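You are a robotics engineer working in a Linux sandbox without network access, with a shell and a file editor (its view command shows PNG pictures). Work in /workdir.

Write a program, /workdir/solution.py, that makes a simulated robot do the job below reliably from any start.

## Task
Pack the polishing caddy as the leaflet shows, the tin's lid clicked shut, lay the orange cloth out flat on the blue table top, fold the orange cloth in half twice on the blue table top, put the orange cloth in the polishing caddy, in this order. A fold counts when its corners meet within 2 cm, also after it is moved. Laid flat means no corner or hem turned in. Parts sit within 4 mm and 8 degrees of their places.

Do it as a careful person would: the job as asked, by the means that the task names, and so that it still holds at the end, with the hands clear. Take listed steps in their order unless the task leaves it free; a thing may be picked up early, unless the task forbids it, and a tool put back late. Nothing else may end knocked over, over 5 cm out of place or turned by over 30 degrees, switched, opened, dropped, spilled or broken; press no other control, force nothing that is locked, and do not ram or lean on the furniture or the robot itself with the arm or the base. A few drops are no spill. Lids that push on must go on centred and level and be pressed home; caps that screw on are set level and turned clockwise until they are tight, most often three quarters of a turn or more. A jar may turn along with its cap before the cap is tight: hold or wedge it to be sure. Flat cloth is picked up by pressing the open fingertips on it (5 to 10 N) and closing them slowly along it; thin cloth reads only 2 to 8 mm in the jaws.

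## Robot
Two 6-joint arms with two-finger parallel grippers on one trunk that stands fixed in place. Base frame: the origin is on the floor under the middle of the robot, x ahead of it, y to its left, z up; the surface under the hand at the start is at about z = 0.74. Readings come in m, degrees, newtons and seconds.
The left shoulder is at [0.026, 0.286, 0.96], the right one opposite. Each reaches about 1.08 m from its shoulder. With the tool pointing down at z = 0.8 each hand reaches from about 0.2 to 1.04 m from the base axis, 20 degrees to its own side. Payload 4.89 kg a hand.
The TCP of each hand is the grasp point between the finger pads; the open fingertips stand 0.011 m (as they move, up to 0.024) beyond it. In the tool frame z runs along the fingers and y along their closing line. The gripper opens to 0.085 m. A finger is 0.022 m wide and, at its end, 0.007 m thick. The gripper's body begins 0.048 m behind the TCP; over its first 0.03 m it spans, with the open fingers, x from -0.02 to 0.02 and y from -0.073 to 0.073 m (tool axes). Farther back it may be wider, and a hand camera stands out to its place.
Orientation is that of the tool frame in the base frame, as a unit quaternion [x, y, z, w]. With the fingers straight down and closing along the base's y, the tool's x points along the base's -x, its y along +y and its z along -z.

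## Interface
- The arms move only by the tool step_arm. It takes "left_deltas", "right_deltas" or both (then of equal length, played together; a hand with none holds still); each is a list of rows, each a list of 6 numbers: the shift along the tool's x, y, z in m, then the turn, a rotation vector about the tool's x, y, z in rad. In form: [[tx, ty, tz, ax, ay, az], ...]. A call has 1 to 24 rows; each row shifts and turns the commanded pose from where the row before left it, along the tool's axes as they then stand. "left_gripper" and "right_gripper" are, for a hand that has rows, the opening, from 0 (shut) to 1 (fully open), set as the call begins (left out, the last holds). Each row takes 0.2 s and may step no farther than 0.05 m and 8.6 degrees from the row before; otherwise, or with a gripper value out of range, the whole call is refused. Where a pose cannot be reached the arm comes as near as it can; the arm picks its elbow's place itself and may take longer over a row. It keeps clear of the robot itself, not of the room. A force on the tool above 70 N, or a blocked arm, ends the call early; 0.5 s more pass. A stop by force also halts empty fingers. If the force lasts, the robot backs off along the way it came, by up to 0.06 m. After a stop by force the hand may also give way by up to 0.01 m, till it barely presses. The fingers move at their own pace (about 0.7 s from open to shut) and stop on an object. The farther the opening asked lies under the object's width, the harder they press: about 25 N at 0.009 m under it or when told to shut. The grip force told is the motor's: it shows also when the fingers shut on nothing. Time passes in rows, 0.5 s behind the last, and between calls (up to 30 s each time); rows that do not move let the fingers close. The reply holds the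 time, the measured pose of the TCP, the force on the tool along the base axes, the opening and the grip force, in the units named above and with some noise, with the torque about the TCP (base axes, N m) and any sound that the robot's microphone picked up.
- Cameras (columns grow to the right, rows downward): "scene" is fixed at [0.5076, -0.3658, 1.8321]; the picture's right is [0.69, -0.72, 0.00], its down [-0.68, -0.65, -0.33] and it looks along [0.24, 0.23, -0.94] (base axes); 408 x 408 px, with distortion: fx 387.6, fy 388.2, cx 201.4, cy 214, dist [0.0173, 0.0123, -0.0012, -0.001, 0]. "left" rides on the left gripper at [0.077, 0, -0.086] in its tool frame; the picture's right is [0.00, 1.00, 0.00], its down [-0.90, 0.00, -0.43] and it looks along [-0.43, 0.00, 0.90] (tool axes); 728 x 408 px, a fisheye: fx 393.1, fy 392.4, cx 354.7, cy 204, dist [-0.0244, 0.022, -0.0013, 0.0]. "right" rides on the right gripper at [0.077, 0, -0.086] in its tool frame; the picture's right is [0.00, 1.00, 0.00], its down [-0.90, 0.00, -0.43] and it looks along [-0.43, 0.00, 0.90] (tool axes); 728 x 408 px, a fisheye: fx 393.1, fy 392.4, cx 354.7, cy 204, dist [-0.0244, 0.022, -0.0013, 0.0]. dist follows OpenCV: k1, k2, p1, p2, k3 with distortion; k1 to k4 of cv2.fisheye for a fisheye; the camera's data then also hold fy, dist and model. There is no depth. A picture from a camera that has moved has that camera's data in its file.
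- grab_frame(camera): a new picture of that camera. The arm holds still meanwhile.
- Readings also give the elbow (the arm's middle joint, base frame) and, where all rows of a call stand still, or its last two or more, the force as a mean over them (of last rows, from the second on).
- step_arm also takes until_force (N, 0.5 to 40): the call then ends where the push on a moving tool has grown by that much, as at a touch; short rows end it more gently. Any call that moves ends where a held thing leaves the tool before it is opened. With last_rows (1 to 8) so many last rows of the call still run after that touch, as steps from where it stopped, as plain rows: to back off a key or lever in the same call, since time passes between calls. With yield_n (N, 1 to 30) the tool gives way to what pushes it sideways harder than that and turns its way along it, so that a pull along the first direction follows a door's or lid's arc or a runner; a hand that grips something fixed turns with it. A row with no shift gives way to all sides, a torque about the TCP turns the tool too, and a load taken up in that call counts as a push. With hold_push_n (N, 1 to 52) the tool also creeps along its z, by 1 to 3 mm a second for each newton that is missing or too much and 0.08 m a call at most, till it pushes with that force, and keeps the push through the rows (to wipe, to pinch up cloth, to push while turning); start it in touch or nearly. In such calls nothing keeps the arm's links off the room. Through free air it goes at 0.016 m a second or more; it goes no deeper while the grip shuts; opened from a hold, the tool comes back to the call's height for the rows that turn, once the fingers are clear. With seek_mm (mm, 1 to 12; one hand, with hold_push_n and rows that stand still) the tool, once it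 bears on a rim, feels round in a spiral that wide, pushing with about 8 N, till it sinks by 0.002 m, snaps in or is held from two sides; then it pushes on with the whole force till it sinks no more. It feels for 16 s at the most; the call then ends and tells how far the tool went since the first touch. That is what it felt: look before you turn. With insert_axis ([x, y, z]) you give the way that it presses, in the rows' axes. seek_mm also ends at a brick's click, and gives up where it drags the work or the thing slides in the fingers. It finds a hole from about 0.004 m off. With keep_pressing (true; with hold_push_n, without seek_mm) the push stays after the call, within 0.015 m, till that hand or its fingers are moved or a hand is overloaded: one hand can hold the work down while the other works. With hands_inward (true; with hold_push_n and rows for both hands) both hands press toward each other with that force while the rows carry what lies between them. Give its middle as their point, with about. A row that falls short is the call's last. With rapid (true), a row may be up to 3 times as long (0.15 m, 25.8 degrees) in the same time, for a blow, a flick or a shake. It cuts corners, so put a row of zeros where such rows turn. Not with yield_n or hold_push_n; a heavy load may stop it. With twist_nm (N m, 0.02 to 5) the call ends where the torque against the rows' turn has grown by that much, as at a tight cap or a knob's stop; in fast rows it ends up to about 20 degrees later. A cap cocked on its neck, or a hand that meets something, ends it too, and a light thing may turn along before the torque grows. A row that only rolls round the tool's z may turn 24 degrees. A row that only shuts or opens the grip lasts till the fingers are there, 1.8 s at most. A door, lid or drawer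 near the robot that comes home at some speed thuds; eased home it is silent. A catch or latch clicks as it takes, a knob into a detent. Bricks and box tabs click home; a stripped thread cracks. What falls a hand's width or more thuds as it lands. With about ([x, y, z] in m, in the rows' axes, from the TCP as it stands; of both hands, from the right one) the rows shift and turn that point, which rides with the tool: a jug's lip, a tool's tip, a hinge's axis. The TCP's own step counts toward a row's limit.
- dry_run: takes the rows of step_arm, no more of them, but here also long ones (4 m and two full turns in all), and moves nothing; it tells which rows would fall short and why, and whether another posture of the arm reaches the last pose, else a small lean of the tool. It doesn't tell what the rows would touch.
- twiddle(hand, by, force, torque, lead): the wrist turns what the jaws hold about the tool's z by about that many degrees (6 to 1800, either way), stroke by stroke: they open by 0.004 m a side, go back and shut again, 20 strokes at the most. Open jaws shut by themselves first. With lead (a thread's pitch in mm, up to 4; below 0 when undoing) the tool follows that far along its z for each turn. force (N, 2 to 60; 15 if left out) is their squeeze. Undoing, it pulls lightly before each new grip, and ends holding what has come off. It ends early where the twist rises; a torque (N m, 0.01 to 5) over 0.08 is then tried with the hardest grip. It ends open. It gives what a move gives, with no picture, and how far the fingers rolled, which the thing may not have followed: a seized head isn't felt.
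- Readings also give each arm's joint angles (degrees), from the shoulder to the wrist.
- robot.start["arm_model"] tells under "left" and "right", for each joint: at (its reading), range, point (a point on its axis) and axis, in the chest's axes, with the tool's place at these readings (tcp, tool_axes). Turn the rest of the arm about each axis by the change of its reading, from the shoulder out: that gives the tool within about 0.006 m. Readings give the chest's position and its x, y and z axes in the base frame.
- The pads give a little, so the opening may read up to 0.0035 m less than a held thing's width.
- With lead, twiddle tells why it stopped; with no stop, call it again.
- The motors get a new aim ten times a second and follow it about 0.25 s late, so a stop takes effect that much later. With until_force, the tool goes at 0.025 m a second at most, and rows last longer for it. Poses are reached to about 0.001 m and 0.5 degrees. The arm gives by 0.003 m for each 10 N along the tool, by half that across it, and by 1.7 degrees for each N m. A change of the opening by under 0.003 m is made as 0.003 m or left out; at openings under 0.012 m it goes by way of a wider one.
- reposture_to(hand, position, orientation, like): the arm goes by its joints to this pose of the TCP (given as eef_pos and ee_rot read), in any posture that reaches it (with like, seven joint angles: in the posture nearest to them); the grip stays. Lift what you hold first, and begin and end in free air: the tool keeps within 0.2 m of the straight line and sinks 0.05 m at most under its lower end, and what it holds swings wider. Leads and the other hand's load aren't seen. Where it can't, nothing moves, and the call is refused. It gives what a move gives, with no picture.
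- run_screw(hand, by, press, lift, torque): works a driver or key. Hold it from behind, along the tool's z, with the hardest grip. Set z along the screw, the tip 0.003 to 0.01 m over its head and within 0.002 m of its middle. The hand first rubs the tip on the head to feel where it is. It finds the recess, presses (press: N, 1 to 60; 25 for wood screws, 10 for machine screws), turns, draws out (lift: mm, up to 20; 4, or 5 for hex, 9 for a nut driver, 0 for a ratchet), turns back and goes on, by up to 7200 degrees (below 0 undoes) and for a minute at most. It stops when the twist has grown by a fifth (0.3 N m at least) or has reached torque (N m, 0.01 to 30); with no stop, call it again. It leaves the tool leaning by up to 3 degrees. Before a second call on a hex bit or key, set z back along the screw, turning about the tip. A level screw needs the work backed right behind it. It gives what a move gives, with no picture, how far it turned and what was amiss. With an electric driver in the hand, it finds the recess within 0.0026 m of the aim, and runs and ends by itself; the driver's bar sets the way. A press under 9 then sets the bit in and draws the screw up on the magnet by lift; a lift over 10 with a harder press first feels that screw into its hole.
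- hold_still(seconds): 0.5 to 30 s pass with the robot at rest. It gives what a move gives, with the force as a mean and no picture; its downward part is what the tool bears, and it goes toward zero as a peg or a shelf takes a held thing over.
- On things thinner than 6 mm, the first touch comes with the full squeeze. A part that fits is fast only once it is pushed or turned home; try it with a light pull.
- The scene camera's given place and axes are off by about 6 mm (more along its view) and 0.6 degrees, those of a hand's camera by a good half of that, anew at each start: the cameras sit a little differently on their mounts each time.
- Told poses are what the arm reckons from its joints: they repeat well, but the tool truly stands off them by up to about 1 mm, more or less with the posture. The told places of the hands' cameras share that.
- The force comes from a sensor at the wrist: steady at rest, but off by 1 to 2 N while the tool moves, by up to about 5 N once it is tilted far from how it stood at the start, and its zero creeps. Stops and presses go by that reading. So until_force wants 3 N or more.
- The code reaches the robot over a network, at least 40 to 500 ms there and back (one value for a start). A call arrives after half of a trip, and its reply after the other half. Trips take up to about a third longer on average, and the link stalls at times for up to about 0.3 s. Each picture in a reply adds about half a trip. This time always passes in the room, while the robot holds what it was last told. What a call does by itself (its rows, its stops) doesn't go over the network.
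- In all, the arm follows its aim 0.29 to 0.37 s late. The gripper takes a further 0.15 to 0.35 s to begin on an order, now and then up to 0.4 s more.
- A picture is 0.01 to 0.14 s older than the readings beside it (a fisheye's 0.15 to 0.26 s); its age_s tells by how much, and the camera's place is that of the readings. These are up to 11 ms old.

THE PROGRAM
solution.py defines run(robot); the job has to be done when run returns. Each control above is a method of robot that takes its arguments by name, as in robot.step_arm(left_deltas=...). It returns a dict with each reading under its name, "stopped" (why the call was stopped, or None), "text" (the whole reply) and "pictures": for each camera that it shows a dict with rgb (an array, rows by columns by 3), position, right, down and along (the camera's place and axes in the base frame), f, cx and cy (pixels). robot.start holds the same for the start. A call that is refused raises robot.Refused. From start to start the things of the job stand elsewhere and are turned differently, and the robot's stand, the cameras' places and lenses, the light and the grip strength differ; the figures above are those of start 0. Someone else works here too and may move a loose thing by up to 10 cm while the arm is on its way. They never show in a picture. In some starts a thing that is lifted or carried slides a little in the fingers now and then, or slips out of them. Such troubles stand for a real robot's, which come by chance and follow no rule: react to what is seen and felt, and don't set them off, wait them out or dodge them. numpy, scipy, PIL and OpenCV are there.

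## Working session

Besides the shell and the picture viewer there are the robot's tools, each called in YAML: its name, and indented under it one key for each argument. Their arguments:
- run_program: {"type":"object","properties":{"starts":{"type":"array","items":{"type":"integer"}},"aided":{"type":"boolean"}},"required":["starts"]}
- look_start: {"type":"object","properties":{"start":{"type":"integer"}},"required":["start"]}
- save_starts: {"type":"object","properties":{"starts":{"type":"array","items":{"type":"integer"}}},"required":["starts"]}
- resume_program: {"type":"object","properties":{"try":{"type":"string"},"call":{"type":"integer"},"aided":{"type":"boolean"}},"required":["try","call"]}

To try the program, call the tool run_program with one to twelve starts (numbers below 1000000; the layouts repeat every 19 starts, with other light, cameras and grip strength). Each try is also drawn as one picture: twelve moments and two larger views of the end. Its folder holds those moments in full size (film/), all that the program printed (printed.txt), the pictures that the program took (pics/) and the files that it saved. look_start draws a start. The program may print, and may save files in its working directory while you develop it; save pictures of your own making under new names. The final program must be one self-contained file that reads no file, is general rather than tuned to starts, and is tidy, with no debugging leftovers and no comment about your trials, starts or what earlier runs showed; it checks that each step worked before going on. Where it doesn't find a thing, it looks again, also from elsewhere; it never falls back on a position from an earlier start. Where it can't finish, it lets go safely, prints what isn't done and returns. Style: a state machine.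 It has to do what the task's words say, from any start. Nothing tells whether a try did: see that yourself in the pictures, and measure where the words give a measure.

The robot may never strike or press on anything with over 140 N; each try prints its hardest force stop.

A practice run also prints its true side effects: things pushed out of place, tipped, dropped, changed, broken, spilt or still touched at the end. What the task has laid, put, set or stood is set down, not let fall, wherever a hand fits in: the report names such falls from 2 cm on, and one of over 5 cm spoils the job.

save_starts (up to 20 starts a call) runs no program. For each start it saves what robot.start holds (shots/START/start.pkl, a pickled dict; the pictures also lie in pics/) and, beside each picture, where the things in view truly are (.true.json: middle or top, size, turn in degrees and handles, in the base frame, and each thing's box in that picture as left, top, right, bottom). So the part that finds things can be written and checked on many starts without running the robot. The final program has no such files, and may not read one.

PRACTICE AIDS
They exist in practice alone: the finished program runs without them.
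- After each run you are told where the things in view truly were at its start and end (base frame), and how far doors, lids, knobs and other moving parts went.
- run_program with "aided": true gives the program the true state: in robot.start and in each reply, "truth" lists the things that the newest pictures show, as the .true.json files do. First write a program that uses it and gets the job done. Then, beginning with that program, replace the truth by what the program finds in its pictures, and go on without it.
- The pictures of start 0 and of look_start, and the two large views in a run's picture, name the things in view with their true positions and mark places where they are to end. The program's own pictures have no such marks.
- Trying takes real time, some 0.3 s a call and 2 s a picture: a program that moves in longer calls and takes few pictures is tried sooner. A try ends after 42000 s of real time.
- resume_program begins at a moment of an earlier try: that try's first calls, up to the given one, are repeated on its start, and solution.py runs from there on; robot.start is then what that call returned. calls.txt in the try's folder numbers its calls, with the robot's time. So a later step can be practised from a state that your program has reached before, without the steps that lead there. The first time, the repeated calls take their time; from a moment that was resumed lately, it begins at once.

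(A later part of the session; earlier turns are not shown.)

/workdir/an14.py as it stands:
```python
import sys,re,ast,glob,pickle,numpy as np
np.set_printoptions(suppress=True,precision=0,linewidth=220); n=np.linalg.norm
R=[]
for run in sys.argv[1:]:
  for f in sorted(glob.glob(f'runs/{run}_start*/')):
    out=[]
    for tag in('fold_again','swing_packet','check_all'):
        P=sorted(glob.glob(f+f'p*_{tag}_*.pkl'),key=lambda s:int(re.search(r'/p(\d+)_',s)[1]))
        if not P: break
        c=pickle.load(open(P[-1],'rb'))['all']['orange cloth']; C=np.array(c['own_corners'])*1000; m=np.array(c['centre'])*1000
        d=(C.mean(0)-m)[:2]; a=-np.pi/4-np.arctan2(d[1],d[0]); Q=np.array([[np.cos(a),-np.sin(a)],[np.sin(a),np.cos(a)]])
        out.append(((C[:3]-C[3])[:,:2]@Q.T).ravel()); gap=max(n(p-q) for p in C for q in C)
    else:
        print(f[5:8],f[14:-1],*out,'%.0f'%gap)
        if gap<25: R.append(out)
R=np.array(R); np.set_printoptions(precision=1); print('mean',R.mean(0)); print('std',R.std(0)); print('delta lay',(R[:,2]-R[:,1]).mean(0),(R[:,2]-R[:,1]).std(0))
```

View /workdir/runs/035_start300/film.png

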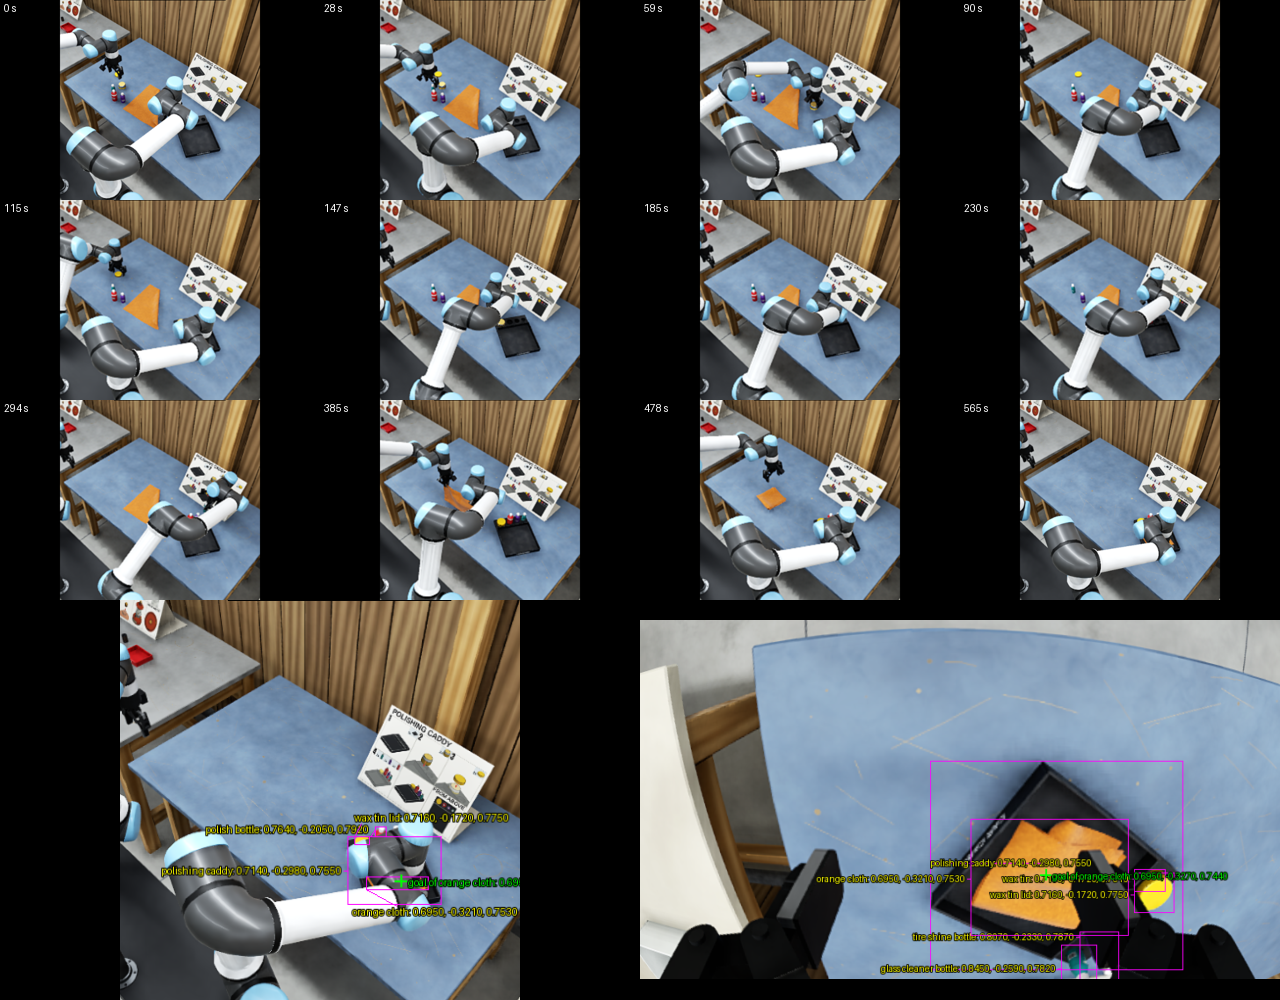

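```bash
cd /workdir && cat > tmp/m35.py <<'EOF'
import glob,sys,cv2,numpy as np
rows=[]
for s in sys.argv[1:]:
    P=sorted(glob.glob(f'runs/035_start{s}/pics/*.png'))
    L=[p for p in P if 'left' in p][-7:]; R=[p for p in P if 'right' in p][-1:]
    print(s,[p.split('/')[-1] for p in L+R])
    ims=[]
    for p in L[-6:-1]+R:
        im=cv2.imread(p)[:,160:568]; im=cv2.resize(im,(320,320),interpolation=cv2.INTER_AREA); cv2.putText(im,f'{s} '+p.split('/')[-1][:-4],(4,14),0,0.5,(0,255,255),1); ims.append(im)
    rows.append(np.hstack(ims))
cv2.imwrite('tmp/m.png',np.vstack(rows))
EOF
python3 tmp/m35.py 300 308 311 305
```

```text
300 ['241_left.png', '263_left.png', '266_left.png', '279_left.png', '300_left.png', '312_left.png', '330_left.png', '342_right.png']
308 ['229_left.png', '235_left.png', '257_left.png', '271_left.png', '292_left.png', '304_left.png', '322_left.png', '334_right.png']
311 ['229_left.png', '235_left.png', '257_left.png', '270_left.png', '291_left.png', '304_left.png', '321_left.png', '333_right.png']
305 ['261_left.png', '267_left.png', '289_left.png', '302_left.png', '322_left.png', '335_left.png', '351_left.png', '363_right.png']
```

View /workdir/tmp/m.png

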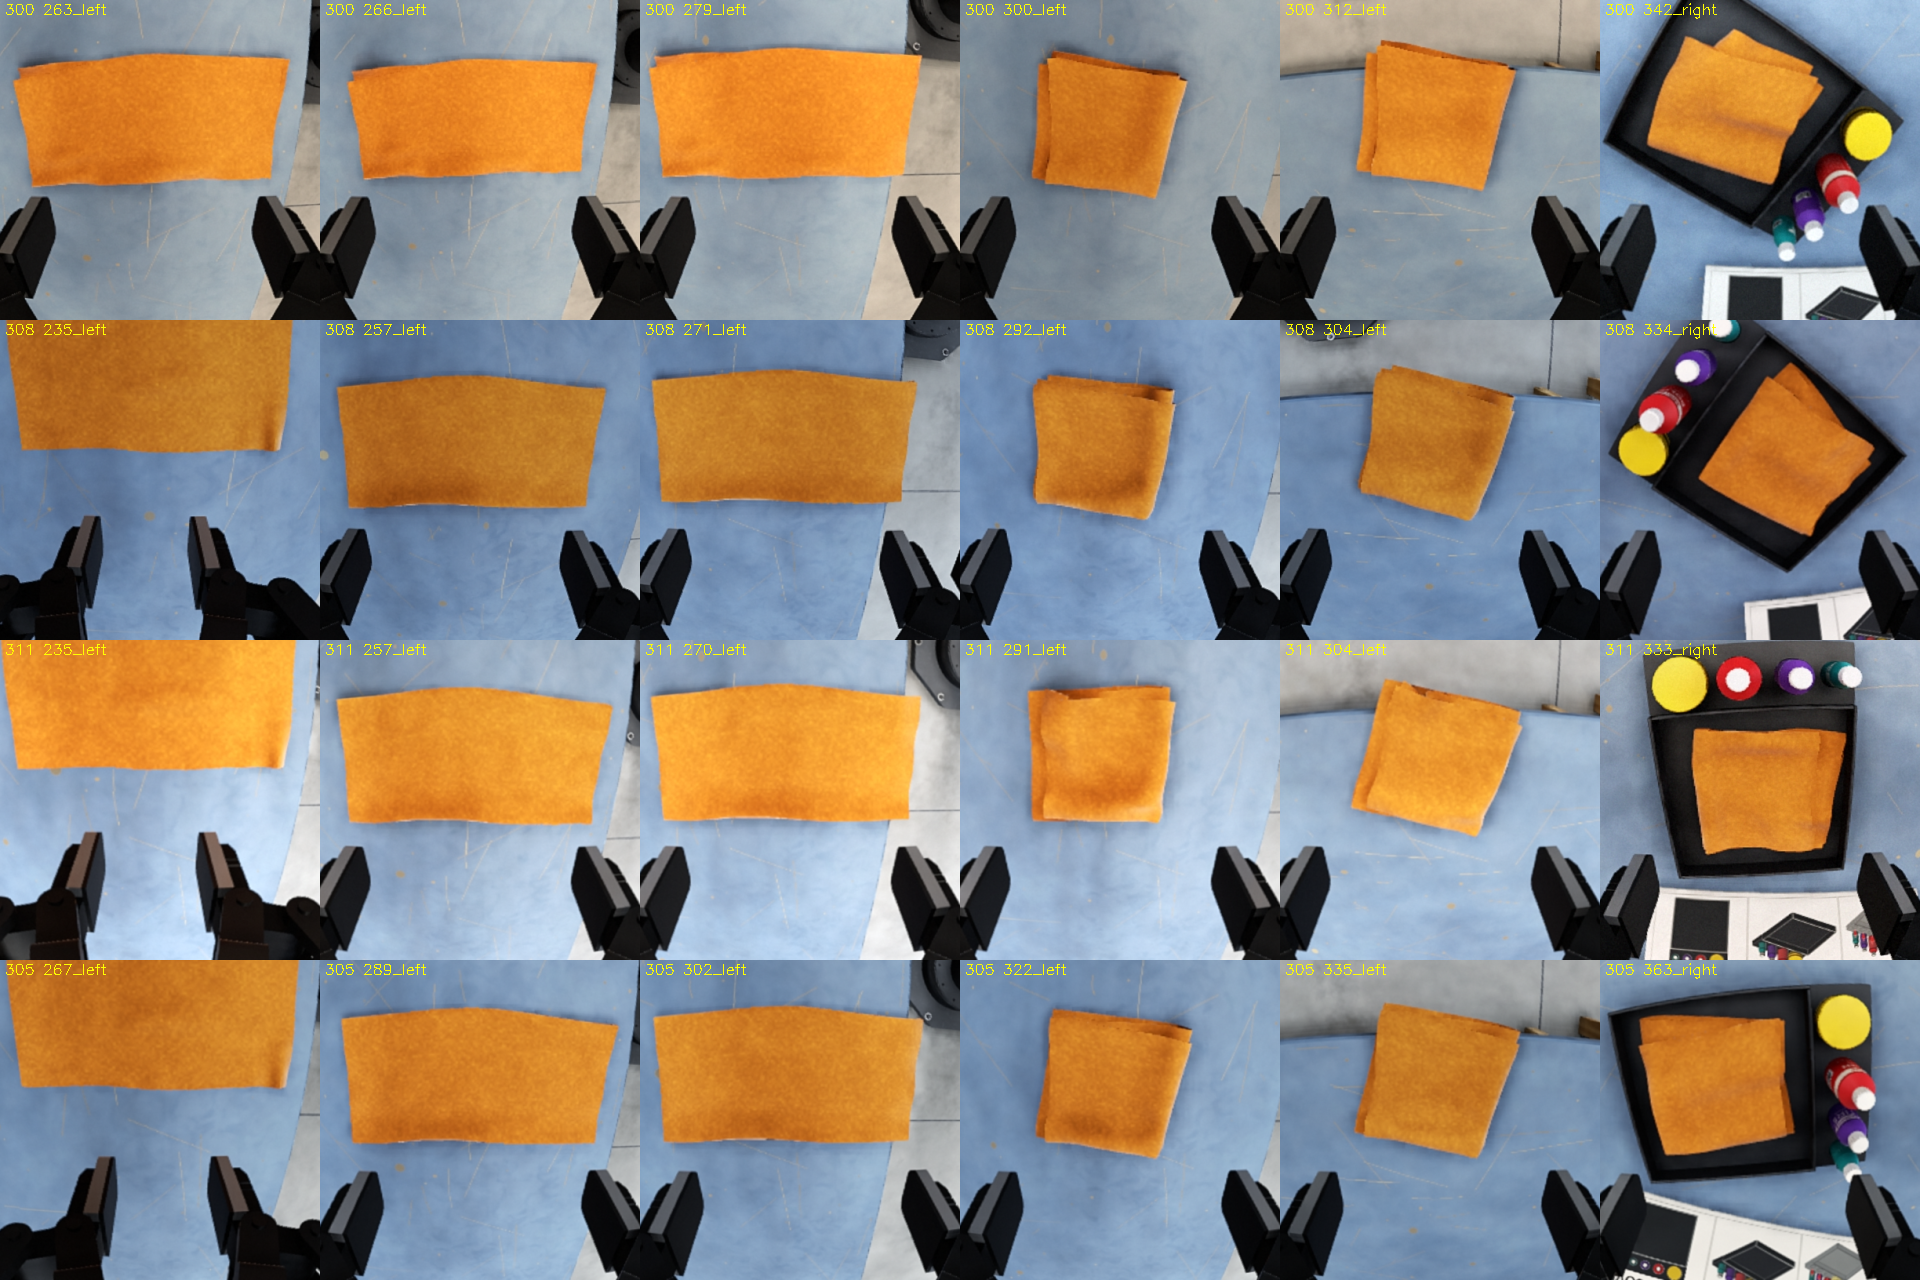

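```bash
cd /workdir && sed -n '/== take_packet/,$p' runs/034_start116/log.txt | cut -c1-260 | grep -v margin; cat show.sh
```

```text
== take_packet  call 243
   . plan_lay -90 -26.4795 55 40
#244 t409.0 hop 6 {'left_gripper': 1.0} l [0.4182, 0.5811, 0.9999] F[-0.2, -0.8, 0.1] w0.0851
  c own [[286, 278, 742], [283, 279, 740], [277, 283, 738], [284, 284, 738]] open 0.27 top 0.765 gap 11
#245 t413.1 hop 16 {'right_gripper': 0.8} r [0.2885, 0.2621, 0.9293] F[-1.1, 1.1, -0.4] w0.0688
  c own [[286, 278, 742], [283, 279, 740], [277, 283, 738], [284, 284, 738]] open 0.27 top 0.765 gap 11
#246 t415.4 hop 8 {} r [0.289, 0.2624, 0.7515] F[-1.6, 1.7, -0.2] w0.0688
  c own [[286, 278, 742], [283, 279, 740], [277, 283, 738], [284, 284, 738]] open 0.27 top 0.765 gap 11
#247 t417.2 clamp_overhang 5 {} r [0.2947, 0.3148, 0.7514] F[-1.3, 1.6, -0.3] w0.0688
  c own [[286, 278, 742], [283, 279, 740], [277, 283, 738], [284, 284, 738]] open 0.27 top 0.765 gap 11
#248 t418.7 clamp_overhang 4 {} r [0.2948, 0.3148, 0.7822] F[-1.0, 1.2, -0.9] w0.0688
  c own [[293, 287, 776], [291, 289, 775], [283, 292, 773], [289, 291, 768]] open 0.27 top 0.776 gap 11
#249 t420.3 clamp_overhang 1 {'right_gripper': 0.49} r [0.2932, 0.3025, 0.776] F[-1.3, 1.8, 0.0] w0.0416
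  c own [[293, 290, 776], [291, 291, 775], [283, 294, 772], [289, 296, 765]] open 0.27 top 0.776 gap 13
#250 t421.8 clamp_overhang 1 {'right_gripper': 0.31} r [0.2929, 0.2959, 0.7712] F[-1.2, 1.9, -0.7] w0.0256
  c own [[294, 289, 777], [292, 290, 776], [285, 294, 774], [290, 296, 766]] open 0.27 top 0.777 gap 13
#251 t423.4 clamp_overhang 1 {'right_gripper': 0.15} r [0.2924, 0.2918, 0.7664] F[-1.0, 1.5, -0.3] w0.0127
  c own [[294, 289, 776], [292, 290, 775], [284, 294, 773], [289, 295, 765]] open 0.27 top 0.776 gap 13
#252 t424.9 clamp_overhang 1 {'right_gripper': 0.0} r [0.292, 0.2879, 0.7623] F[-0.8, 1.4, 0.0] w0.0044
  c own [[292, 282, 769], [288, 284, 767], [281, 287, 763], [287, 290, 759]] open 0.26 top 0.769 gap 13
#253 t426.1 clamp_overhang 2 {} r [0.292, 0.2879, 0.7623] F[-1.1, 1.2, 0.1] w0.0044
  c own [[292, 282, 769], [288, 284, 767], [281, 287, 763], [287, 290, 759]] open 0.26 top 0.769 gap 13
#254 t428.6 take_packet 9 {} r [0.4132, 0.357, 1.0177] F[-1.2, 1.8, -1.0] w0.0044
  c own [[415, 352, 1025], [411, 353, 1023], [403, 356, 1022], [408, 359, 1016]] open 0.13 top 1.025 gap 13
   caddy [0.6231, -0.3203, 48.651] err [0.1, 0.7] -0.349
   seen [[434, 240], [472, 398], [307, 435], [277, 284]] area 0.0267 edge 0.3121 shape 2
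   err [[14.4, -36.9], [1.9, -20.4], [-55.1, 31.1], [-143.1, 6.6]]
   CLOTH own [[415, 352, 1025], [411, 353, 1023], [403, 356, 1022], [408, 359, 1016]] open 0.13 top 1.025 gap 13
   -> carry_packet cpu 0.2
== carry_packet  call 254
   . plan_lay -90 -26.4795 55 40
#255 t434.1 carry_packet 24 {} r [0.7778, -0.3139, 1.0825] F[-1.4, 1.4, -1.1] w0.0044
#256 t437.6 hop 13 {'left_gripper': 1.0} l [0.6252, 0.0376, 1.0584] F[-0.1, 0.9, 0.3] w0.0851
#258 pic p42_carry_packet_l
   . update_caddy True [0.6236, -0.3211, 48.5529]
#259 t442.4 hop 13 {'left_gripper': 1.0} l [0.4182, 0.5806, 0.9999] F[0.3, -0.8, -0.1] w0.0851
   caddy [0.6236, -0.3211, 48.5529] err [0.6, -0.1] -0.4471
   seen [[434, 240], [472, 398], [307, 435], [277, 284]] area 0.0267 edge 0.3121 shape 2
   err [[-316.6, 491.1], [-279.1, 648.6], [-444.1, 686.1], [-474.1, 534.6]]
   CLOTH own [[777, -319, 1089], [774, -317, 1088], [768, -310, 1086], [773, -309, 1080]] open 0.13 top 1.089 gap 14
   -> lay_packet cpu 0.2
== lay_packet  call 259
   . plan_lay -90 -26.5777 55 40
#260 t443.8 lay_packet 3 {} r [0.7927, -0.3402, 0.9913] F[-1.3, 1.3, -0.6] w0.0044
  c own [[792, -347, 998], [789, -344, 997], [783, -337, 995], [789, -336, 989]] open 0.13 top 0.998 gap 14
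#262 t450.1 lay_packet 21 {} r [0.5612, -0.3515, 0.7807] F[-0.9, 1.4, -0.2] w0.0044
  c own [[559, -356, 788], [557, -354, 786], [551, -348, 782], [557, -348, 777]] open 0.26 top 0.788 gap 13
#263 t451.8 unclamp 2 {'right_gripper': 0.26} r [0.5657, -0.3441, 0.7878] F[-1.2, 1.1, -0.4] w0.0224
  c own [[566, -354, 796], [564, -350, 794], [560, -343, 793], [563, -343, 785]] open 0.26 top 0.796 gap 15
#264 t453.5 lay_packet 5 {} r [0.5292, -0.3465, 0.8001] F[-1.2, 1.4, -0.2] w0.0224
  c own [[545, -354, 749], [544, -351, 748], [539, -342, 747], [545, -338, 745]] open 0.27 top 0.767 gap 16
#265 t455.1 lay_packet 4 {} r [0.5295, -0.3467, 0.8808] F[-0.8, 1.3, -0.7] w0.0224
  c own [[545, -354, 749], [544, -351, 748], [539, -342, 747], [545, -338, 745]] open 0.27 top 0.767 gap 16
   caddy [0.6236, -0.3211, 48.5529] err [0.6, -0.1] -0.4471
   seen [[434, 240], [472, 398], [307, 435], [277, 284]] area 0.0267 edge 0.3121 shape 2
   err [[-194.6, 487.1], [-157.1, 644.6], [-322.1, 682.1], [-352.1, 530.6]]
   CLOTH own [[545, -354, 749], [544, -351, 748], [539, -342, 747], [545, -338, 745]] open 0.27 top 0.767 gap 16
   -> check_all cpu 0.1
== check_all  call 265
#266 t456.2 hop 2 {} r [0.5292, -0.3466, 0.9301] F[-0.9, 1.2, -0.6] w0.0224
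#267 t458.1 hop 6 {'right_gripper': 1.0} r [0.5835, -0.3196, 0.9943] F[-0.3, 0.2, -0.6] w0.0851
#269 pic p43_check_all_r
   . update_caddy True [0.6237, -0.3202, 48.6499]
   caddy [0.6237, -0.3202, 48.6499] err [0.7, 0.8] -0.3501
    wax tin [0.5, -0.305, 0.761] tilt 0 err [-1.7, 1.9, 0.0] off seat [2.5, -0.4, 0.0]
    wax tin lid [0.5, -0.305, 0.775] tilt 0 err [-1.7, 1.9, -1.0] off seat [2.5, -0.4, 1.0]
    polish bottle [0.538, -0.259, 0.792] tilt 0 err [-0.1, 1.0, 0.0] off seat [1.2, 0.3, 0.0]
    tire shine bottle [0.572, -0.22, 0.787] tilt 0 err [-0.4, 0.3, 0.0] off seat [1.7, 0.8, 0.0]
    glass cleaner bottle [0.602, -0.187, 0.782] tilt 0 err [-0.3, 1.4, 0.0] off seat [1.9, -0.5, 0.0]
   seen [[770, -345], [636, -243], [540, -342], [639, -464]] area 0.0267 edge 0.3121 shape 2
   err [[13.7, -0.2], [7.2, 3.8], [1.2, -0.2], [1.2, 2.3]]
   CLOTH own [[545, -354, 749], [544, -351, 748], [539, -342, 747], [545, -338, 745]] open 0.27 top 0.767 gap 16
   -> None cpu 0.2
#270 t461.2 hop 4 {'right_gripper': 1.0} r [0.4979, -0.4494, 1.0007] F[0.3, 0.7, -1.0] w0.0851
#!/bin/sh
# show.sh RUN START 'from-regex' N : N lines of the log from the first match
grep -A$4 -m1 "$3" runs/$1_start$2/log.txt | sed "s/stopped in row.*as much as.*/STOP/; s/{'until_force': /{uf /; s/'hold_push_n'/hp/; s/'right_gripper'/rg/; s/'left_gripper'/lg/; s/^ *//" | cut -c1-190
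```

```bash
cd /workdir && cat > an17.py <<'EOF'
"""max corner gap after each sub-step of the last cloth stages"""
import sys,re,ast,glob,numpy as np
np.set_printoptions(suppress=True,precision=0,linewidth=250); n=np.linalg.norm
R=[]
for run in sys.argv[1:]:
  for f in sorted(glob.glob(f'runs/{run}_start*/log.txt')):
    L=open(f).read().split('\n'); st=None; rec=[]; plan=''
    for i,l in enumerate(L):
        if l.startswith('=='): st=l.split()[1]
        if 'plan_lay' in l and l.startswith('   .'): plan=l.split()[2:]
        m=re.match(r'#\d+ t\S+ (\w+) (\d+) ',l)
        if m and i+1<len(L) and L[i+1].startswith('  c own'):
            C=np.array(ast.literal_eval(L[i+1][8:L[i+1].index(' open')]),float)
            rec.append((st,m[1],C,l))
    def last(st,who,k=-1):
        r=[x for x in rec if x[0]==st and (who is None or x[1]==who)]
        return r[k] if len(r)>=abs(k) else None
    S=[last('fold_again',None),last('swing_packet',None),last('take_packet','clamp_overhang',-6),last('take_packet','clamp_overhang',-3),last('take_packet','clamp_overhang'),last('take_packet','take_packet'),last('lay_packet','lay_packet',-4),last('lay_packet','lay_packet',-3),last('lay_packet','unclamp'),last('lay_packet','lay_packet',-1)]
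    if any(s is None for s in S): continue
    g=[max(n(a-b) for a in s[2] for b in s[2]) for s in S]
    R.append(g); print(f[5:8],f[14:-8].rjust(4),np.array(g),plan,S[4][3].split()[-1])
R=np.array(R); R=R[R[:,-1]<30]; np.set_printoptions(precision=1); print('fold2 swing raise w13 shut lift hang laid open out'); print(R.mean(0)); print(R.std(0))
EOF
python3 an17.py 032 033 034; python3 an14.py 032 033 034 | tail -8; python3 an13.py 034
```

```text
032   82 [10.  8.  9. 10. 10. 10.  9.  8. 11. 10.] ['-90', '-96.5565', '55', '40'] w0.0043
032   84 [11. 11. 14. 13. 12. 12. 11. 11. 12.  8.] ['-90', '-70.8019', '55', '40'] w0.0048
032   85 [ 9.  9.  9.  9.  9.  9.  7.  7. 11.  8.] ['-90', '-65.9281', '55', '40'] w0.0044
032   86 [ 8.  7. 10. 11.  8.  9.  6.  6. 11. 11.] ['-90', '-131.9392', '55', '40'] w0.0049
032   87 [ 8.  8.  9.  9.  9.  8.  6.  7. 11. 11.] ['90', '-153.6689', '55', '40'] w0.0048
032   88 [ 9. 12.  7.  7.  7.  7.  7.  8.  9.  9.] ['-90', '31.5266', '55', '40'] w0.004
032   89 [10. 12.  9.  9.  9.  9. 10.  9.  9. 12.] ['-90', '-84.0706', '55', '40'] w0.0053
032   90 [15. 15. 15. 16. 17. 17. 17. 17. 21. 20.] ['-90', '-91.1472', '55', '40'] w0.0048
032   91 [21. 16. 10. 10. 11. 11. 12. 12. 15. 12.] ['-90', '-107.0364', '55', '40'] w0.0044
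032   93 [ 8.  8.  8. 10.  9.  9.  9.  8. 11. 15.] ['-90', '-87.1539', '55', '40'] w0.0041
032   95 [ 9.  9. 10. 11. 10.  9.  7.  7. 11. 10.] ['90', '-179.9773', '55', '40'] w0.0039
033  100 [ 9.  9. 10. 10.  9.  9. 10. 10. 12.  8.] ['-90', '-83.6267', '55', '40'] w0.0048
033  102 [ 9. 10.  8.  8.  7.  7.  6.  6.  8. 12.] ['90', '-159.1498', '55', '40'] w0.0049
033  106 [10. 11.  9. 10.  8.  9.  6.  7.  8. 12.] ['90', '-153.4736', '55', '40'] w0.0053
033  109 [19. 16. 30. 18. 18. 17. 17. 18. 20. 22.] ['-90', '-90.4266', '55', '40'] w0.0046
033  114 [12. 10. 12. 13. 12. 12. 11. 11. 16. 17.] ['-90', '-3.9816', '55', '40'] w0.0045
033  115 [14. 14. 15. 15. 15. 15. 15. 14. 15. 17.] ['-90', '-66.8415', '55', '40'] w0.0043
033   83 [20. 16. 13. 13. 11. 12. 10. 11. 12. 13.] ['90', '-152.9325', '55', '40'] w0.0049
033   96 [171. 168. 164. 163. 164. 272. 267. 246. 244. 264.] ['-90', '-62.956', '55', '40'] w0.0043
033   97 [ 8.  7.  9. 11.  9.  9.  9.  9. 12.  7.] ['-90', '-25.6371', '55', '40'] w0.0047
033   98 [14. 13. 15. 16. 16. 16. 18. 17. 15. 13.] ['-90', '-91.9718', '55', '40'] w0.004
033   99 [11. 12. 11. 10.  9.  9.  8.  9. 10. 11.] ['-90', '-111.2473', '55', '40'] w0.0053
034  101 [ 9.  9.  9. 11. 10.  9.  9.  8. 10.  8.] ['-90', '-96.5815', '55', '40'] w0.0048
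034  103 [13. 12. 10. 11. 12. 13. 15. 14. 17. 14.] ['-90', '-73.8001', '55', '40'] w0.0043
034  104 [ 9.  8.  9. 11. 10.  9. 10. 10. 12.  7.] ['-90', '-66.3606', '55', '40'] w0.0048
034  105 [10. 10. 10. 10. 10. 10.  7.  8.  8. 13.] ['-90', '-132.469', '55', '40'] w0.004
034  107 [10. 11.  8.  8.  8.  8.  7.  7.  8. 13.] ['-90', '31.3306', '55', '40'] w0.004
034  108 [10. 11. 10. 10. 11. 11. 11. 12. 14. 15.] ['-90', '-82.2449', '55', '40'] w0.0041
034  110 [12. 14. 11. 11. 10. 11. 13. 13. 10. 14.] ['-90', '-107.7307', '55', '40'] w0.0043
034  112 [22. 16. 11. 10. 10.  9.  9.  8. 10.  9.] ['-90', '-87.5757', '55', '40'] w0.0044
034  116 [12. 11. 12. 13. 14. 13. 15. 14. 16. 16.] ['-90', '-26.5777', '55', '40'] w0.0044
034  117 [11. 10.  9.  9.  9.  8.  8.  8.  9. 10.] ['-90', '-91.0243', '55', '40'] w0.0049
034   94 [34. 13.  9.  9.  9.  9.  8.  9. 12.  9.] ['-90', '-98.393', '55', '40'] w0.0048
034   96 [ 8.  8. 10. 12. 10.  9.  9.  9. 13.  8.] ['-90', '-67.4737', '55', '40'] w0.0048
fold2 swing raise w13 shut lift hang laid open out
[12.2 11.1 11.  11.1 10.6 10.5 10.1 10.1 12.2 12. ]
[5.3 2.7 3.9 2.4 2.6 2.6 3.3 3.2 3.2 3.6]
034 96 [ 2. -5.  4. -5.  2. -8.] [ 2. -6.  4. -5.  2. -8.] [-0.  2.  1.  0. -2. -5.] 8
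mean [[ 0.  -1.7  1.9 -4.5  3.1 -6.6]
 [ 0.  -3.   2.3 -4.4  3.  -6.5]
 [ 0.9  2.9  4.3  2.4  3.8 -1.6]]
std [[4.6 3.3 3.5 3.5 2.8 4.4]
 [4.3 3.5 3.3 3.5 2.7 3.5]
 [7.2 5.2 5.9 4.4 4.7 4.7]]
delta lay [0.8 5.8 2.  6.8 0.8 4.9] [5.7 4.6 5.3 3.6 4.  2.9]
034 101 len 310.0 316.0 clampA,B-tcp [-0.  6.] [-0.  4.] tcp-D [-2. -1.] L-R x [1.] [25.] A-D end [ 1.  5. 26.] uncl [0. 4.] out [ 1. -2.  5.] [ 2. -6.] Dmove [-1. -7.] Fy -7.1 8.3 w 2.6
034 103 len 312.0 314.0 clampA,B-tcp [ 0. 14.] [1. 6.] tcp-D [ 2. -1.] L-R x [0.] [21.] A-D end [ 6. 12. 20.] uncl [-1. 11.] out [4. 5. 4.] [4. 1.] Dmove [-5. -8.] Fy -2.1 2.8 w 2.4
034 104 len 309.0 313.0 clampA,B-tcp [-1. 12.] [0. 7.] tcp-D [-3. -7.] L-R x [1.] [22.] A-D end [-1.  5. 23.] uncl [-2.  4.] out [ 3. -3.  5.] [ 1. -8.] Dmove [-4. -2.] Fy -3.1 3.8 w 2.3
034 105 len 311.0 314.0 clampA,B-tcp [-1. 11.] [1. 5.] tcp-D [-5. -8.] L-R x [-1.] [22.] A-D end [-2.  3. 22.] uncl [-5.  2.] out [-3. -2.  5.] [-1. -6.] Dmove [ 1. -6.] Fy -6.2 6.4 w 2.4
034 107 len 307.0 312.0 clampA,B-tcp [-4.  7.] [-4.  5.] tcp-D [-8.  0.] L-R x [1.] [28.] A-D end [-1.  7. 21.] uncl [-3.  5.] out [0. 1. 5.] [ 0. -1.] Dmove [-1. -7.] Fy -8.0 7.5 w 2.4
034 108 len 310.0 314.0 clampA,B-tcp [-0.  9.] [2. 5.] tcp-D [ 0. -2.] L-R x [2.] [22.] A-D end [ 0.  6. 20.] uncl [4. 8.] out [5. 1. 5.] [5. 2.] Dmove [-1. -7.] Fy -5.5 4.1 w 2.9
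034 110 len 309.0 313.0 clampA,B-tcp [-4.  7.] [-4.  6.] tcp-D [-10.  -4.] L-R x [-0.] [28.] A-D end [-6.  3. 23.] uncl [0. 7.] out [1. 3. 5.] [1. 0.] Dmove [ 0. -7.] Fy -11.2 10.6 w 2.4
034 112 len 310.0 315.0 clampA,B-tcp [ 1. 10.] [3. 7.] tcp-D [-19.  -8.] L-R x [1.] [22.] A-D end [-17.   1.  20.] uncl [-19.   0.] out [-6. -1. 21.] [ 0. -6.] Dmove [11. -5.] Fy -8.0 6.4 w 2.0
034 116 len 311.0 313.0 clampA,B-tcp [-4.  9.] [-3.  6.] tcp-D [-4. -3.] L-R x [0.] [22.] A-D end [ 3.  5. 22.] uncl [4. 6.] out [6. 2. 5.] [ 5. -1.] Dmove [-1. -8.] Fy -8.1 10.9 w 2.5
034 117 len 310.0 315.0 clampA,B-tcp [2. 7.] [4. 5.] tcp-D [-21.  -5.] L-R x [3.] [28.] A-D end [-21.   1.  24.] uncl [-19.   0.] out [-4. -5.  9.] [ 0. -6.] Dmove [13. -4.] Fy -3.2 6.2 w 2.3
034 94 len 311.0 315.0 clampA,B-tcp [2. 8.] [4. 6.] tcp-D [-17.  -8.] L-R x [3.] [25.] A-D end [-18.   0.  22.] uncl [-6.  4.] out [-4.  4. 33.] [-2. -2.] Dmove [11. -5.] Fy -5.2 3.2 w 2.0
034 96 len 311.0 314.0 clampA,B-tcp [2. 5.] [2. 4.] tcp-D [-12.  -8.] L-R x [1.] [28.] A-D end [-12.  -3.  26.] uncl [-3.  1.] out [ 1. -5.  4.] [ 3. -5.] Dmove [ 3. -5.] Fy -6.6 9.6 w 2.4
```

```bash
cd /workdir && cat > an18.py <<'EOF'
"""drag of the strip's far end through fold 2"""
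import sys,re,ast,glob,numpy as np
np.set_printoptions(suppress=True,precision=0,linewidth=250); n=np.linalg.norm
for run in sys.argv[1:]:
  for f in sorted(glob.glob(f'runs/{run}_start*/log.txt')):
    T=open(f).read(); L=T.split('\n'); st=None; rec=[]
    edge=float(re.search(r'edge (\S+)',T)[1]) if 'edge' in T else 0
    for i,l in enumerate(L):
        if l.startswith('=='): st=l.split()[1]
        m=re.match(r'#\d+ t(\S+) (\w+) (\d+) .* l (\[[^]]*\]) F(\[[^]]*\]) w(\S+) r (\[[^]]*\]) F(\[[^]]*\]) w(\S+)',l)
        if m and st=='fold_again' and L[i+1].startswith('  c own'):
            C=np.array(ast.literal_eval(L[i+1][8:L[i+1].index(' open')]),float)
            rec.append((m[2],int(m[3]),np.array(eval(m[4]))*1000,np.array(eval(m[7]))*1000,C,eval(m[5]),eval(m[8]),float(m[9])*1000,float(m[6])*1000,float(m[1])))
    k=[i for i,r in enumerate(rec) if r[0]=='fold_again' and r[1]==24]
    if not k: continue
    k=k[0]; s,c,e,u,o=rec[0],rec[k-1],rec[k],rec[k+1],rec[k+2]
    s0=int(f[14:-8])
    print(f[5:8],str(s0).rjust(3),'lay',str(s0%19).rjust(2),'edge %.3f'%edge,'dur %.1f'%(e[9]-c[9]),'D move: clamp',(c[4][3]-s[4][3])[:2],'turn',(e[4][3]-c[4][3])[:2],'out',(o[4][3]-e[4][3])[:2],'A-D end',e[4][0]-e[4][3],'B-D',(e[4][1]-e[4][3])[:2],'out A',o[4][0]-o[4][3],'B',(o[4][1]-o[4][3])[:2],'w',c[7],c[8],e[7],e[8],'Fy',e[5][1],e[6][1])
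EOF
python3 an18.py 032 033 034 | sort -k6,6
```

```text
032  82 lay  6 edge 0.310 dur 5.5 D move: clamp [0. 0.] turn [ 2. -7.] out [0. 0.] A-D end [-1.  4. 26.] B-D [-4.  1.] out A [ 0. -5.  5.] B [ 1. -9.] w 2.5 2.5 2.9 2.5 Fy -9.1 14.8
033  97 lay  2 edge 0.312 dur 5.5 D move: clamp [0. 0.] turn [-5. -5.] out [0. 0.] A-D end [-1.  5. 22.] B-D [-8. -1.] out A [ 0. -2.  8.] B [-1. -6.] w 2.5 2.2 2.2 2.2 Fy -5.5 3.4
033  99 lay  4 edge 0.312 dur 5.7 D move: clamp [0. 0.] turn [17. -2.] out [ 0. -1.] A-D end [-27.   2.  20.] B-D [-31.  -2.] out A [-8. -4.  5.] B [-1. -3.] w 2.0 2.0 2.0 2.0 Fy -5.8 3.2
034 101 lay  6 edge 0.312 dur 6.1 D move: clamp [0. 0.] turn [-1. -7.] out [0. 0.] A-D end [ 1.  5. 26.] B-D [-5.  2.] out A [ 1. -2.  5.] B [ 2. -6.] w 2.6 1.9 2.6 1.9 Fy -7.1 8.3
034 116 lay  2 edge 0.312 dur 5.6 D move: clamp [0. 0.] turn [-1. -8.] out [0. 0.] A-D end [ 3.  5. 22.] B-D [-2.  2.] out A [6. 2. 5.] B [ 5. -1.] w 2.5 2.5 2.9 2.5 Fy -8.1 10.9
032  85 lay  9 edge 0.360 dur 5.5 D move: clamp [0. 0.] turn [ 2. -6.] out [0. 0.] A-D end [ 0.  6. 22.] B-D [-7.  0.] out A [-1. -3.  5.] B [-1. -8.] w 2.4 2.0 2.4 2.0 Fy -1.8 5.5
033  98 lay  3 edge 0.360 dur 5.8 D move: clamp [0. 0.] turn [11. -1.] out [27. 40.] A-D end [-12.   6.  17.] B-D [-22.   4.] out A [7. 4. 2.] B [7. 5.] w 2.5 1.9 1.9 1.9 Fy -0.3 1.6
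033 100 lay  5 edge 0.360 dur 5.7 D move: clamp [0. 0.] turn [ 0. -4.] out [0. 0.] A-D end [ 0.  3. 24.] B-D [-5. -2.] out A [ 4. -1.  6.] B [ 2. -6.] w 2.4 2.0 2.4 2.0 Fy -6.8 6.0
034 104 lay  9 edge 0.360 dur 5.8 D move: clamp [0. 0.] turn [-4. -2.] out [0. 0.] A-D end [-1.  5. 23.] B-D [-7. -2.] out A [ 3. -3.  5.] B [ 1. -8.] w 2.3 2.1 2.3 2.1 Fy -3.1 3.8
034 117 lay  3 edge 0.360 dur 5.5 D move: clamp [0. 0.] turn [14. -4.] out [-1.  0.] A-D end [-21.   1.  24.] B-D [-27.  -1.] out A [-4. -5.  9.] B [ 0. -6.] w 2.3 2.3 2.3 2.3 Fy -3.2 6.2
032  88 lay 12 edge 0.410 dur 5.6 D move: clamp [0. 0.] turn [-2. -8.] out [0. 0.] A-D end [-5. 12. 20.] B-D [-9.  5.] out A [-6. -1.  5.] B [-6. -5.] w 2.4 2.0 2.4 2.0 Fy -9.6 5.9
032  91 lay 15 edge 0.410 dur 5.7 D move: clamp [0. 0.] turn [ 9. -5.] out [0. 0.] A-D end [-19.   1.  25.] B-D [-25.   0.] out A [-6.  0. 20.] B [ 2. -1.] w 2.1 2.1 2.1 2.1 Fy -3.4 5.2
032  93 lay 17 edge 0.410 dur 5.6 D move: clamp [0. 0.] turn [11. -5.] out [0. 0.] A-D end [-18.   2.  25.] B-D [-23.  -1.] out A [-2. -3.  6.] B [ 5. -3.] w 2.0 2.4 2.4 2.0 Fy -3.8 4.4
034  94 lay 18 edge 0.410 dur 5.5 D move: clamp [0. 0.] turn [12. -4.] out [-1. -1.] A-D end [-18.   0.  22.] B-D [-24.  -3.] out A [-4.  4. 33.] B [-2. -2.] w 2.0 2.0 2.0 2.0 Fy -5.2 3.2
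034 107 lay 12 edge 0.410 dur 5.8 D move: clamp [0. 0.] turn [-1. -7.] out [0. 0.] A-D end [-1.  7. 21.] B-D [-6.  4.] out A [0. 1. 5.] B [ 0. -1.] w 2.4 2.0 2.4 2.0 Fy -8.0 7.5
034 110 lay 15 edge 0.410 dur 5.8 D move: clamp [0. 0.] turn [ 0. -7.] out [0. 0.] A-D end [-6.  3. 23.] B-D [-9.  0.] out A [1. 3. 5.] B [1. 0.] w 2.4 1.9 2.4 2.4 Fy -11.2 10.6
034 112 lay 17 edge 0.410 dur 5.9 D move: clamp [0. 0.] turn [13. -2.] out [-2. -3.] A-D end [-17.   1.  20.] B-D [-24.  -3.] out A [-6. -1. 21.] B [ 0. -6.] w 2.0 2.0 2.0 2.0 Fy -8.0 6.4
033 115 lay  1 edge 0.458 dur 5.7 D move: clamp [0. 0.] turn [20.  1.] out [0. 0.] A-D end [-2.  7. 18.] B-D [-17.  -1.] out A [ 2. -3.  5.] B [11. -3.] w 2.5 1.9 2.5 1.9 Fy 1.9 1.2
032  86 lay 10 edge 0.460 dur 5.6 D move: clamp [0. 0.] turn [ 1. -6.] out [0. 0.] A-D end [-4.  3. 22.] B-D [-5.  0.] out A [-1. -4.  5.] B [-2. -7.] w 2.4 2.4 3.2 2.4 Fy -9.3 11.2
032  89 lay 13 edge 0.460 dur 5.6 D move: clamp [0. 0.] turn [-2. -6.] out [0. 0.] A-D end [-1.  6. 24.] B-D [-10.   0.] out A [1. 1. 5.] B [ 1. -2.] w 2.5 2.0 2.5 2.0 Fy -3.9 3.2
032  90 lay 14 edge 0.460 dur 5.7 D move: clamp [0. 0.] turn [ 2. -3.] out [0. 0.] A-D end [ 5.  4. 19.] B-D [ 1. -3.] out A [11.  1.  4.] B [10. -6.] w 2.5 2.0 2.5 2.0 Fy -8.6 6.0
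033  96 lay  1 edge 0.460 dur 5.5 D move: clamp [-1.  0.] turn [179.  92.] out [-2.  1.] A-D end [138. -97. -12.] B-D [131. -99.] out A [140. -98. -11.] B [ 133. -102.] w 1.7 1.9 1.7 1.9 Fy -0.1 3.6
033 109 lay 14 edge 0.460 dur 5.6 D move: clamp [0. 0.] turn [ 6. -2.] out [25. 39.] A-D end [ 6. 10. 13.] B-D [-5.  4.] out A [ 0. -3.  6.] B [-2. -5.] w 1.9 1.9 1.9 2.3 Fy -0.9 2.0
034  96 lay  1 edge 0.460 dur 5.4 D move: clamp [0. 0.] turn [ 3. -3.] out [ 0. -2.] A-D end [-12.  -3.  26.] B-D [-16.  -5.] out A [ 1. -5.  4.] B [ 3. -5.] w 2.4 1.9 2.4 1.9 Fy -6.6 9.6
034 105 lay 10 edge 0.460 dur 5.7 D move: clamp [0. 0.] turn [ 1. -6.] out [0. 0.] A-D end [-2.  3. 22.] B-D [-10.  -3.] out A [-3. -2.  5.] B [-1. -6.] w 2.4 2.0 2.4 2.0 Fy -6.2 6.4
034 108 lay 13 edge 0.460 dur 5.5 D move: clamp [0. 0.] turn [-1. -7.] out [0. 0.] A-D end [ 0.  6. 20.] B-D [-8.  3.] out A [5. 1. 5.] B [5. 2.] w 2.9 1.9 3.1 1.9 Fy -5.5 4.1
032  84 lay  8 edge 0.508 dur 5.5 D move: clamp [0. 0.] turn [ 0. -5.] out [0. 0.] A-D end [-3. -1. 26.] B-D [-7. -4.] out A [-3. -8.  4.] B [ -2. -11.] w 2.4 1.9 2.4 1.9 Fy -6.9 7.2
032  87 lay 11 edge 0.510 dur 5.6 D move: clamp [0. 0.] turn [ 0. -5.] out [0. 0.] A-D end [ 1.  3. 23.] B-D [-6.  1.] out A [ 0. -5.  4.] B [-2. -7.] w 2.0 2.0 2.5 2.0 Fy -8.3 8.5
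032  95 lay  0 edge 0.510 dur 5.5 D move: clamp [0. 0.] turn [ 3. -6.] out [0. 0.] A-D end [ 3.  0. 22.] B-D [-2. -2.] out A [ 3. -6.  5.] B [ 2. -8.] w 2.4 2.1 2.4 2.1 Fy -8.1 8.5
033  83 lay  7 edge 0.510 dur 5.9 D move: clamp [0. 0.] turn [12. -4.] out [ 0. -1.] A-D end [-20.   0.  21.] B-D [-26.  -3.] out A [-12.  -4.  15.] B [-1. -5.] w 1.9 1.9 1.9 1.5 Fy -8.7 5.8
033 102 lay  7 edge 0.510 dur 5.4 D move: clamp [0. 0.] turn [-1. -6.] out [0. 0.] A-D end [-4.  6. 21.] B-D [-10.   1.] out A [-4. -1.  5.] B [-5. -6.] w 2.4 2.4 2.8 2.4 Fy -6.4 6.2
033 106 lay 11 edge 0.510 dur 6.1 D move: clamp [0. 0.] turn [ 7. -3.] out [0. 0.] A-D end [-7.  3. 25.] B-D [-14.  -3.] out A [-3. -5.  8.] B [ 1. -8.] w 2.4 1.9 2.4 1.9 Fy -7.0 7.6
033 114 lay  0 edge 0.510 dur 5.7 D move: clamp [0. 0.] turn [ 1. -6.] out [0. 0.] A-D end [ 8.  6. 16.] B-D [ 1. -2.] out A [ 8. -2.  6.] B [ 6. -9.] w 2.5 2.0 2.5 2.0 Fy -6.9 5.0
034 103 lay  8 edge 0.510 dur 5.5 D move: clamp [0. 0.] turn [-5. -7.] out [ 0. -1.] A-D end [ 6. 12. 20.] B-D [-1.  5.] out A [4. 5. 4.] B [4. 1.] w 2.4 2.4 2.4 2.4 Fy -2.1 2.8
```

```bash
cd /workdir && python3 - <<'EOF'
import cv2,numpy as np
S=[('300','300_left'),('300','312_left'),('300','342_right'),('308','292_left'),('308','304_left'),('308','334_right'),('311','291_left'),('311','304_left'),('311','333_right')]
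ims=[]
for s,p in S:
    im=cv2.imread(f'runs/035_start{s}/pics/{p}.png')[20:300,220:500]; im=cv2.resize(im,(520,520),interpolation=cv2.INTER_CUBIC); cv2.putText(im,f'{s} {p}',(4,18),0,0.6,(0,255,255),1); ims.append(im)
cv2.imwrite('tmp/m.png',np.vstack([np.hstack(ims[i:i+3]) for i in (0,3,6)]))
EOF
```

```text
(no output)
```

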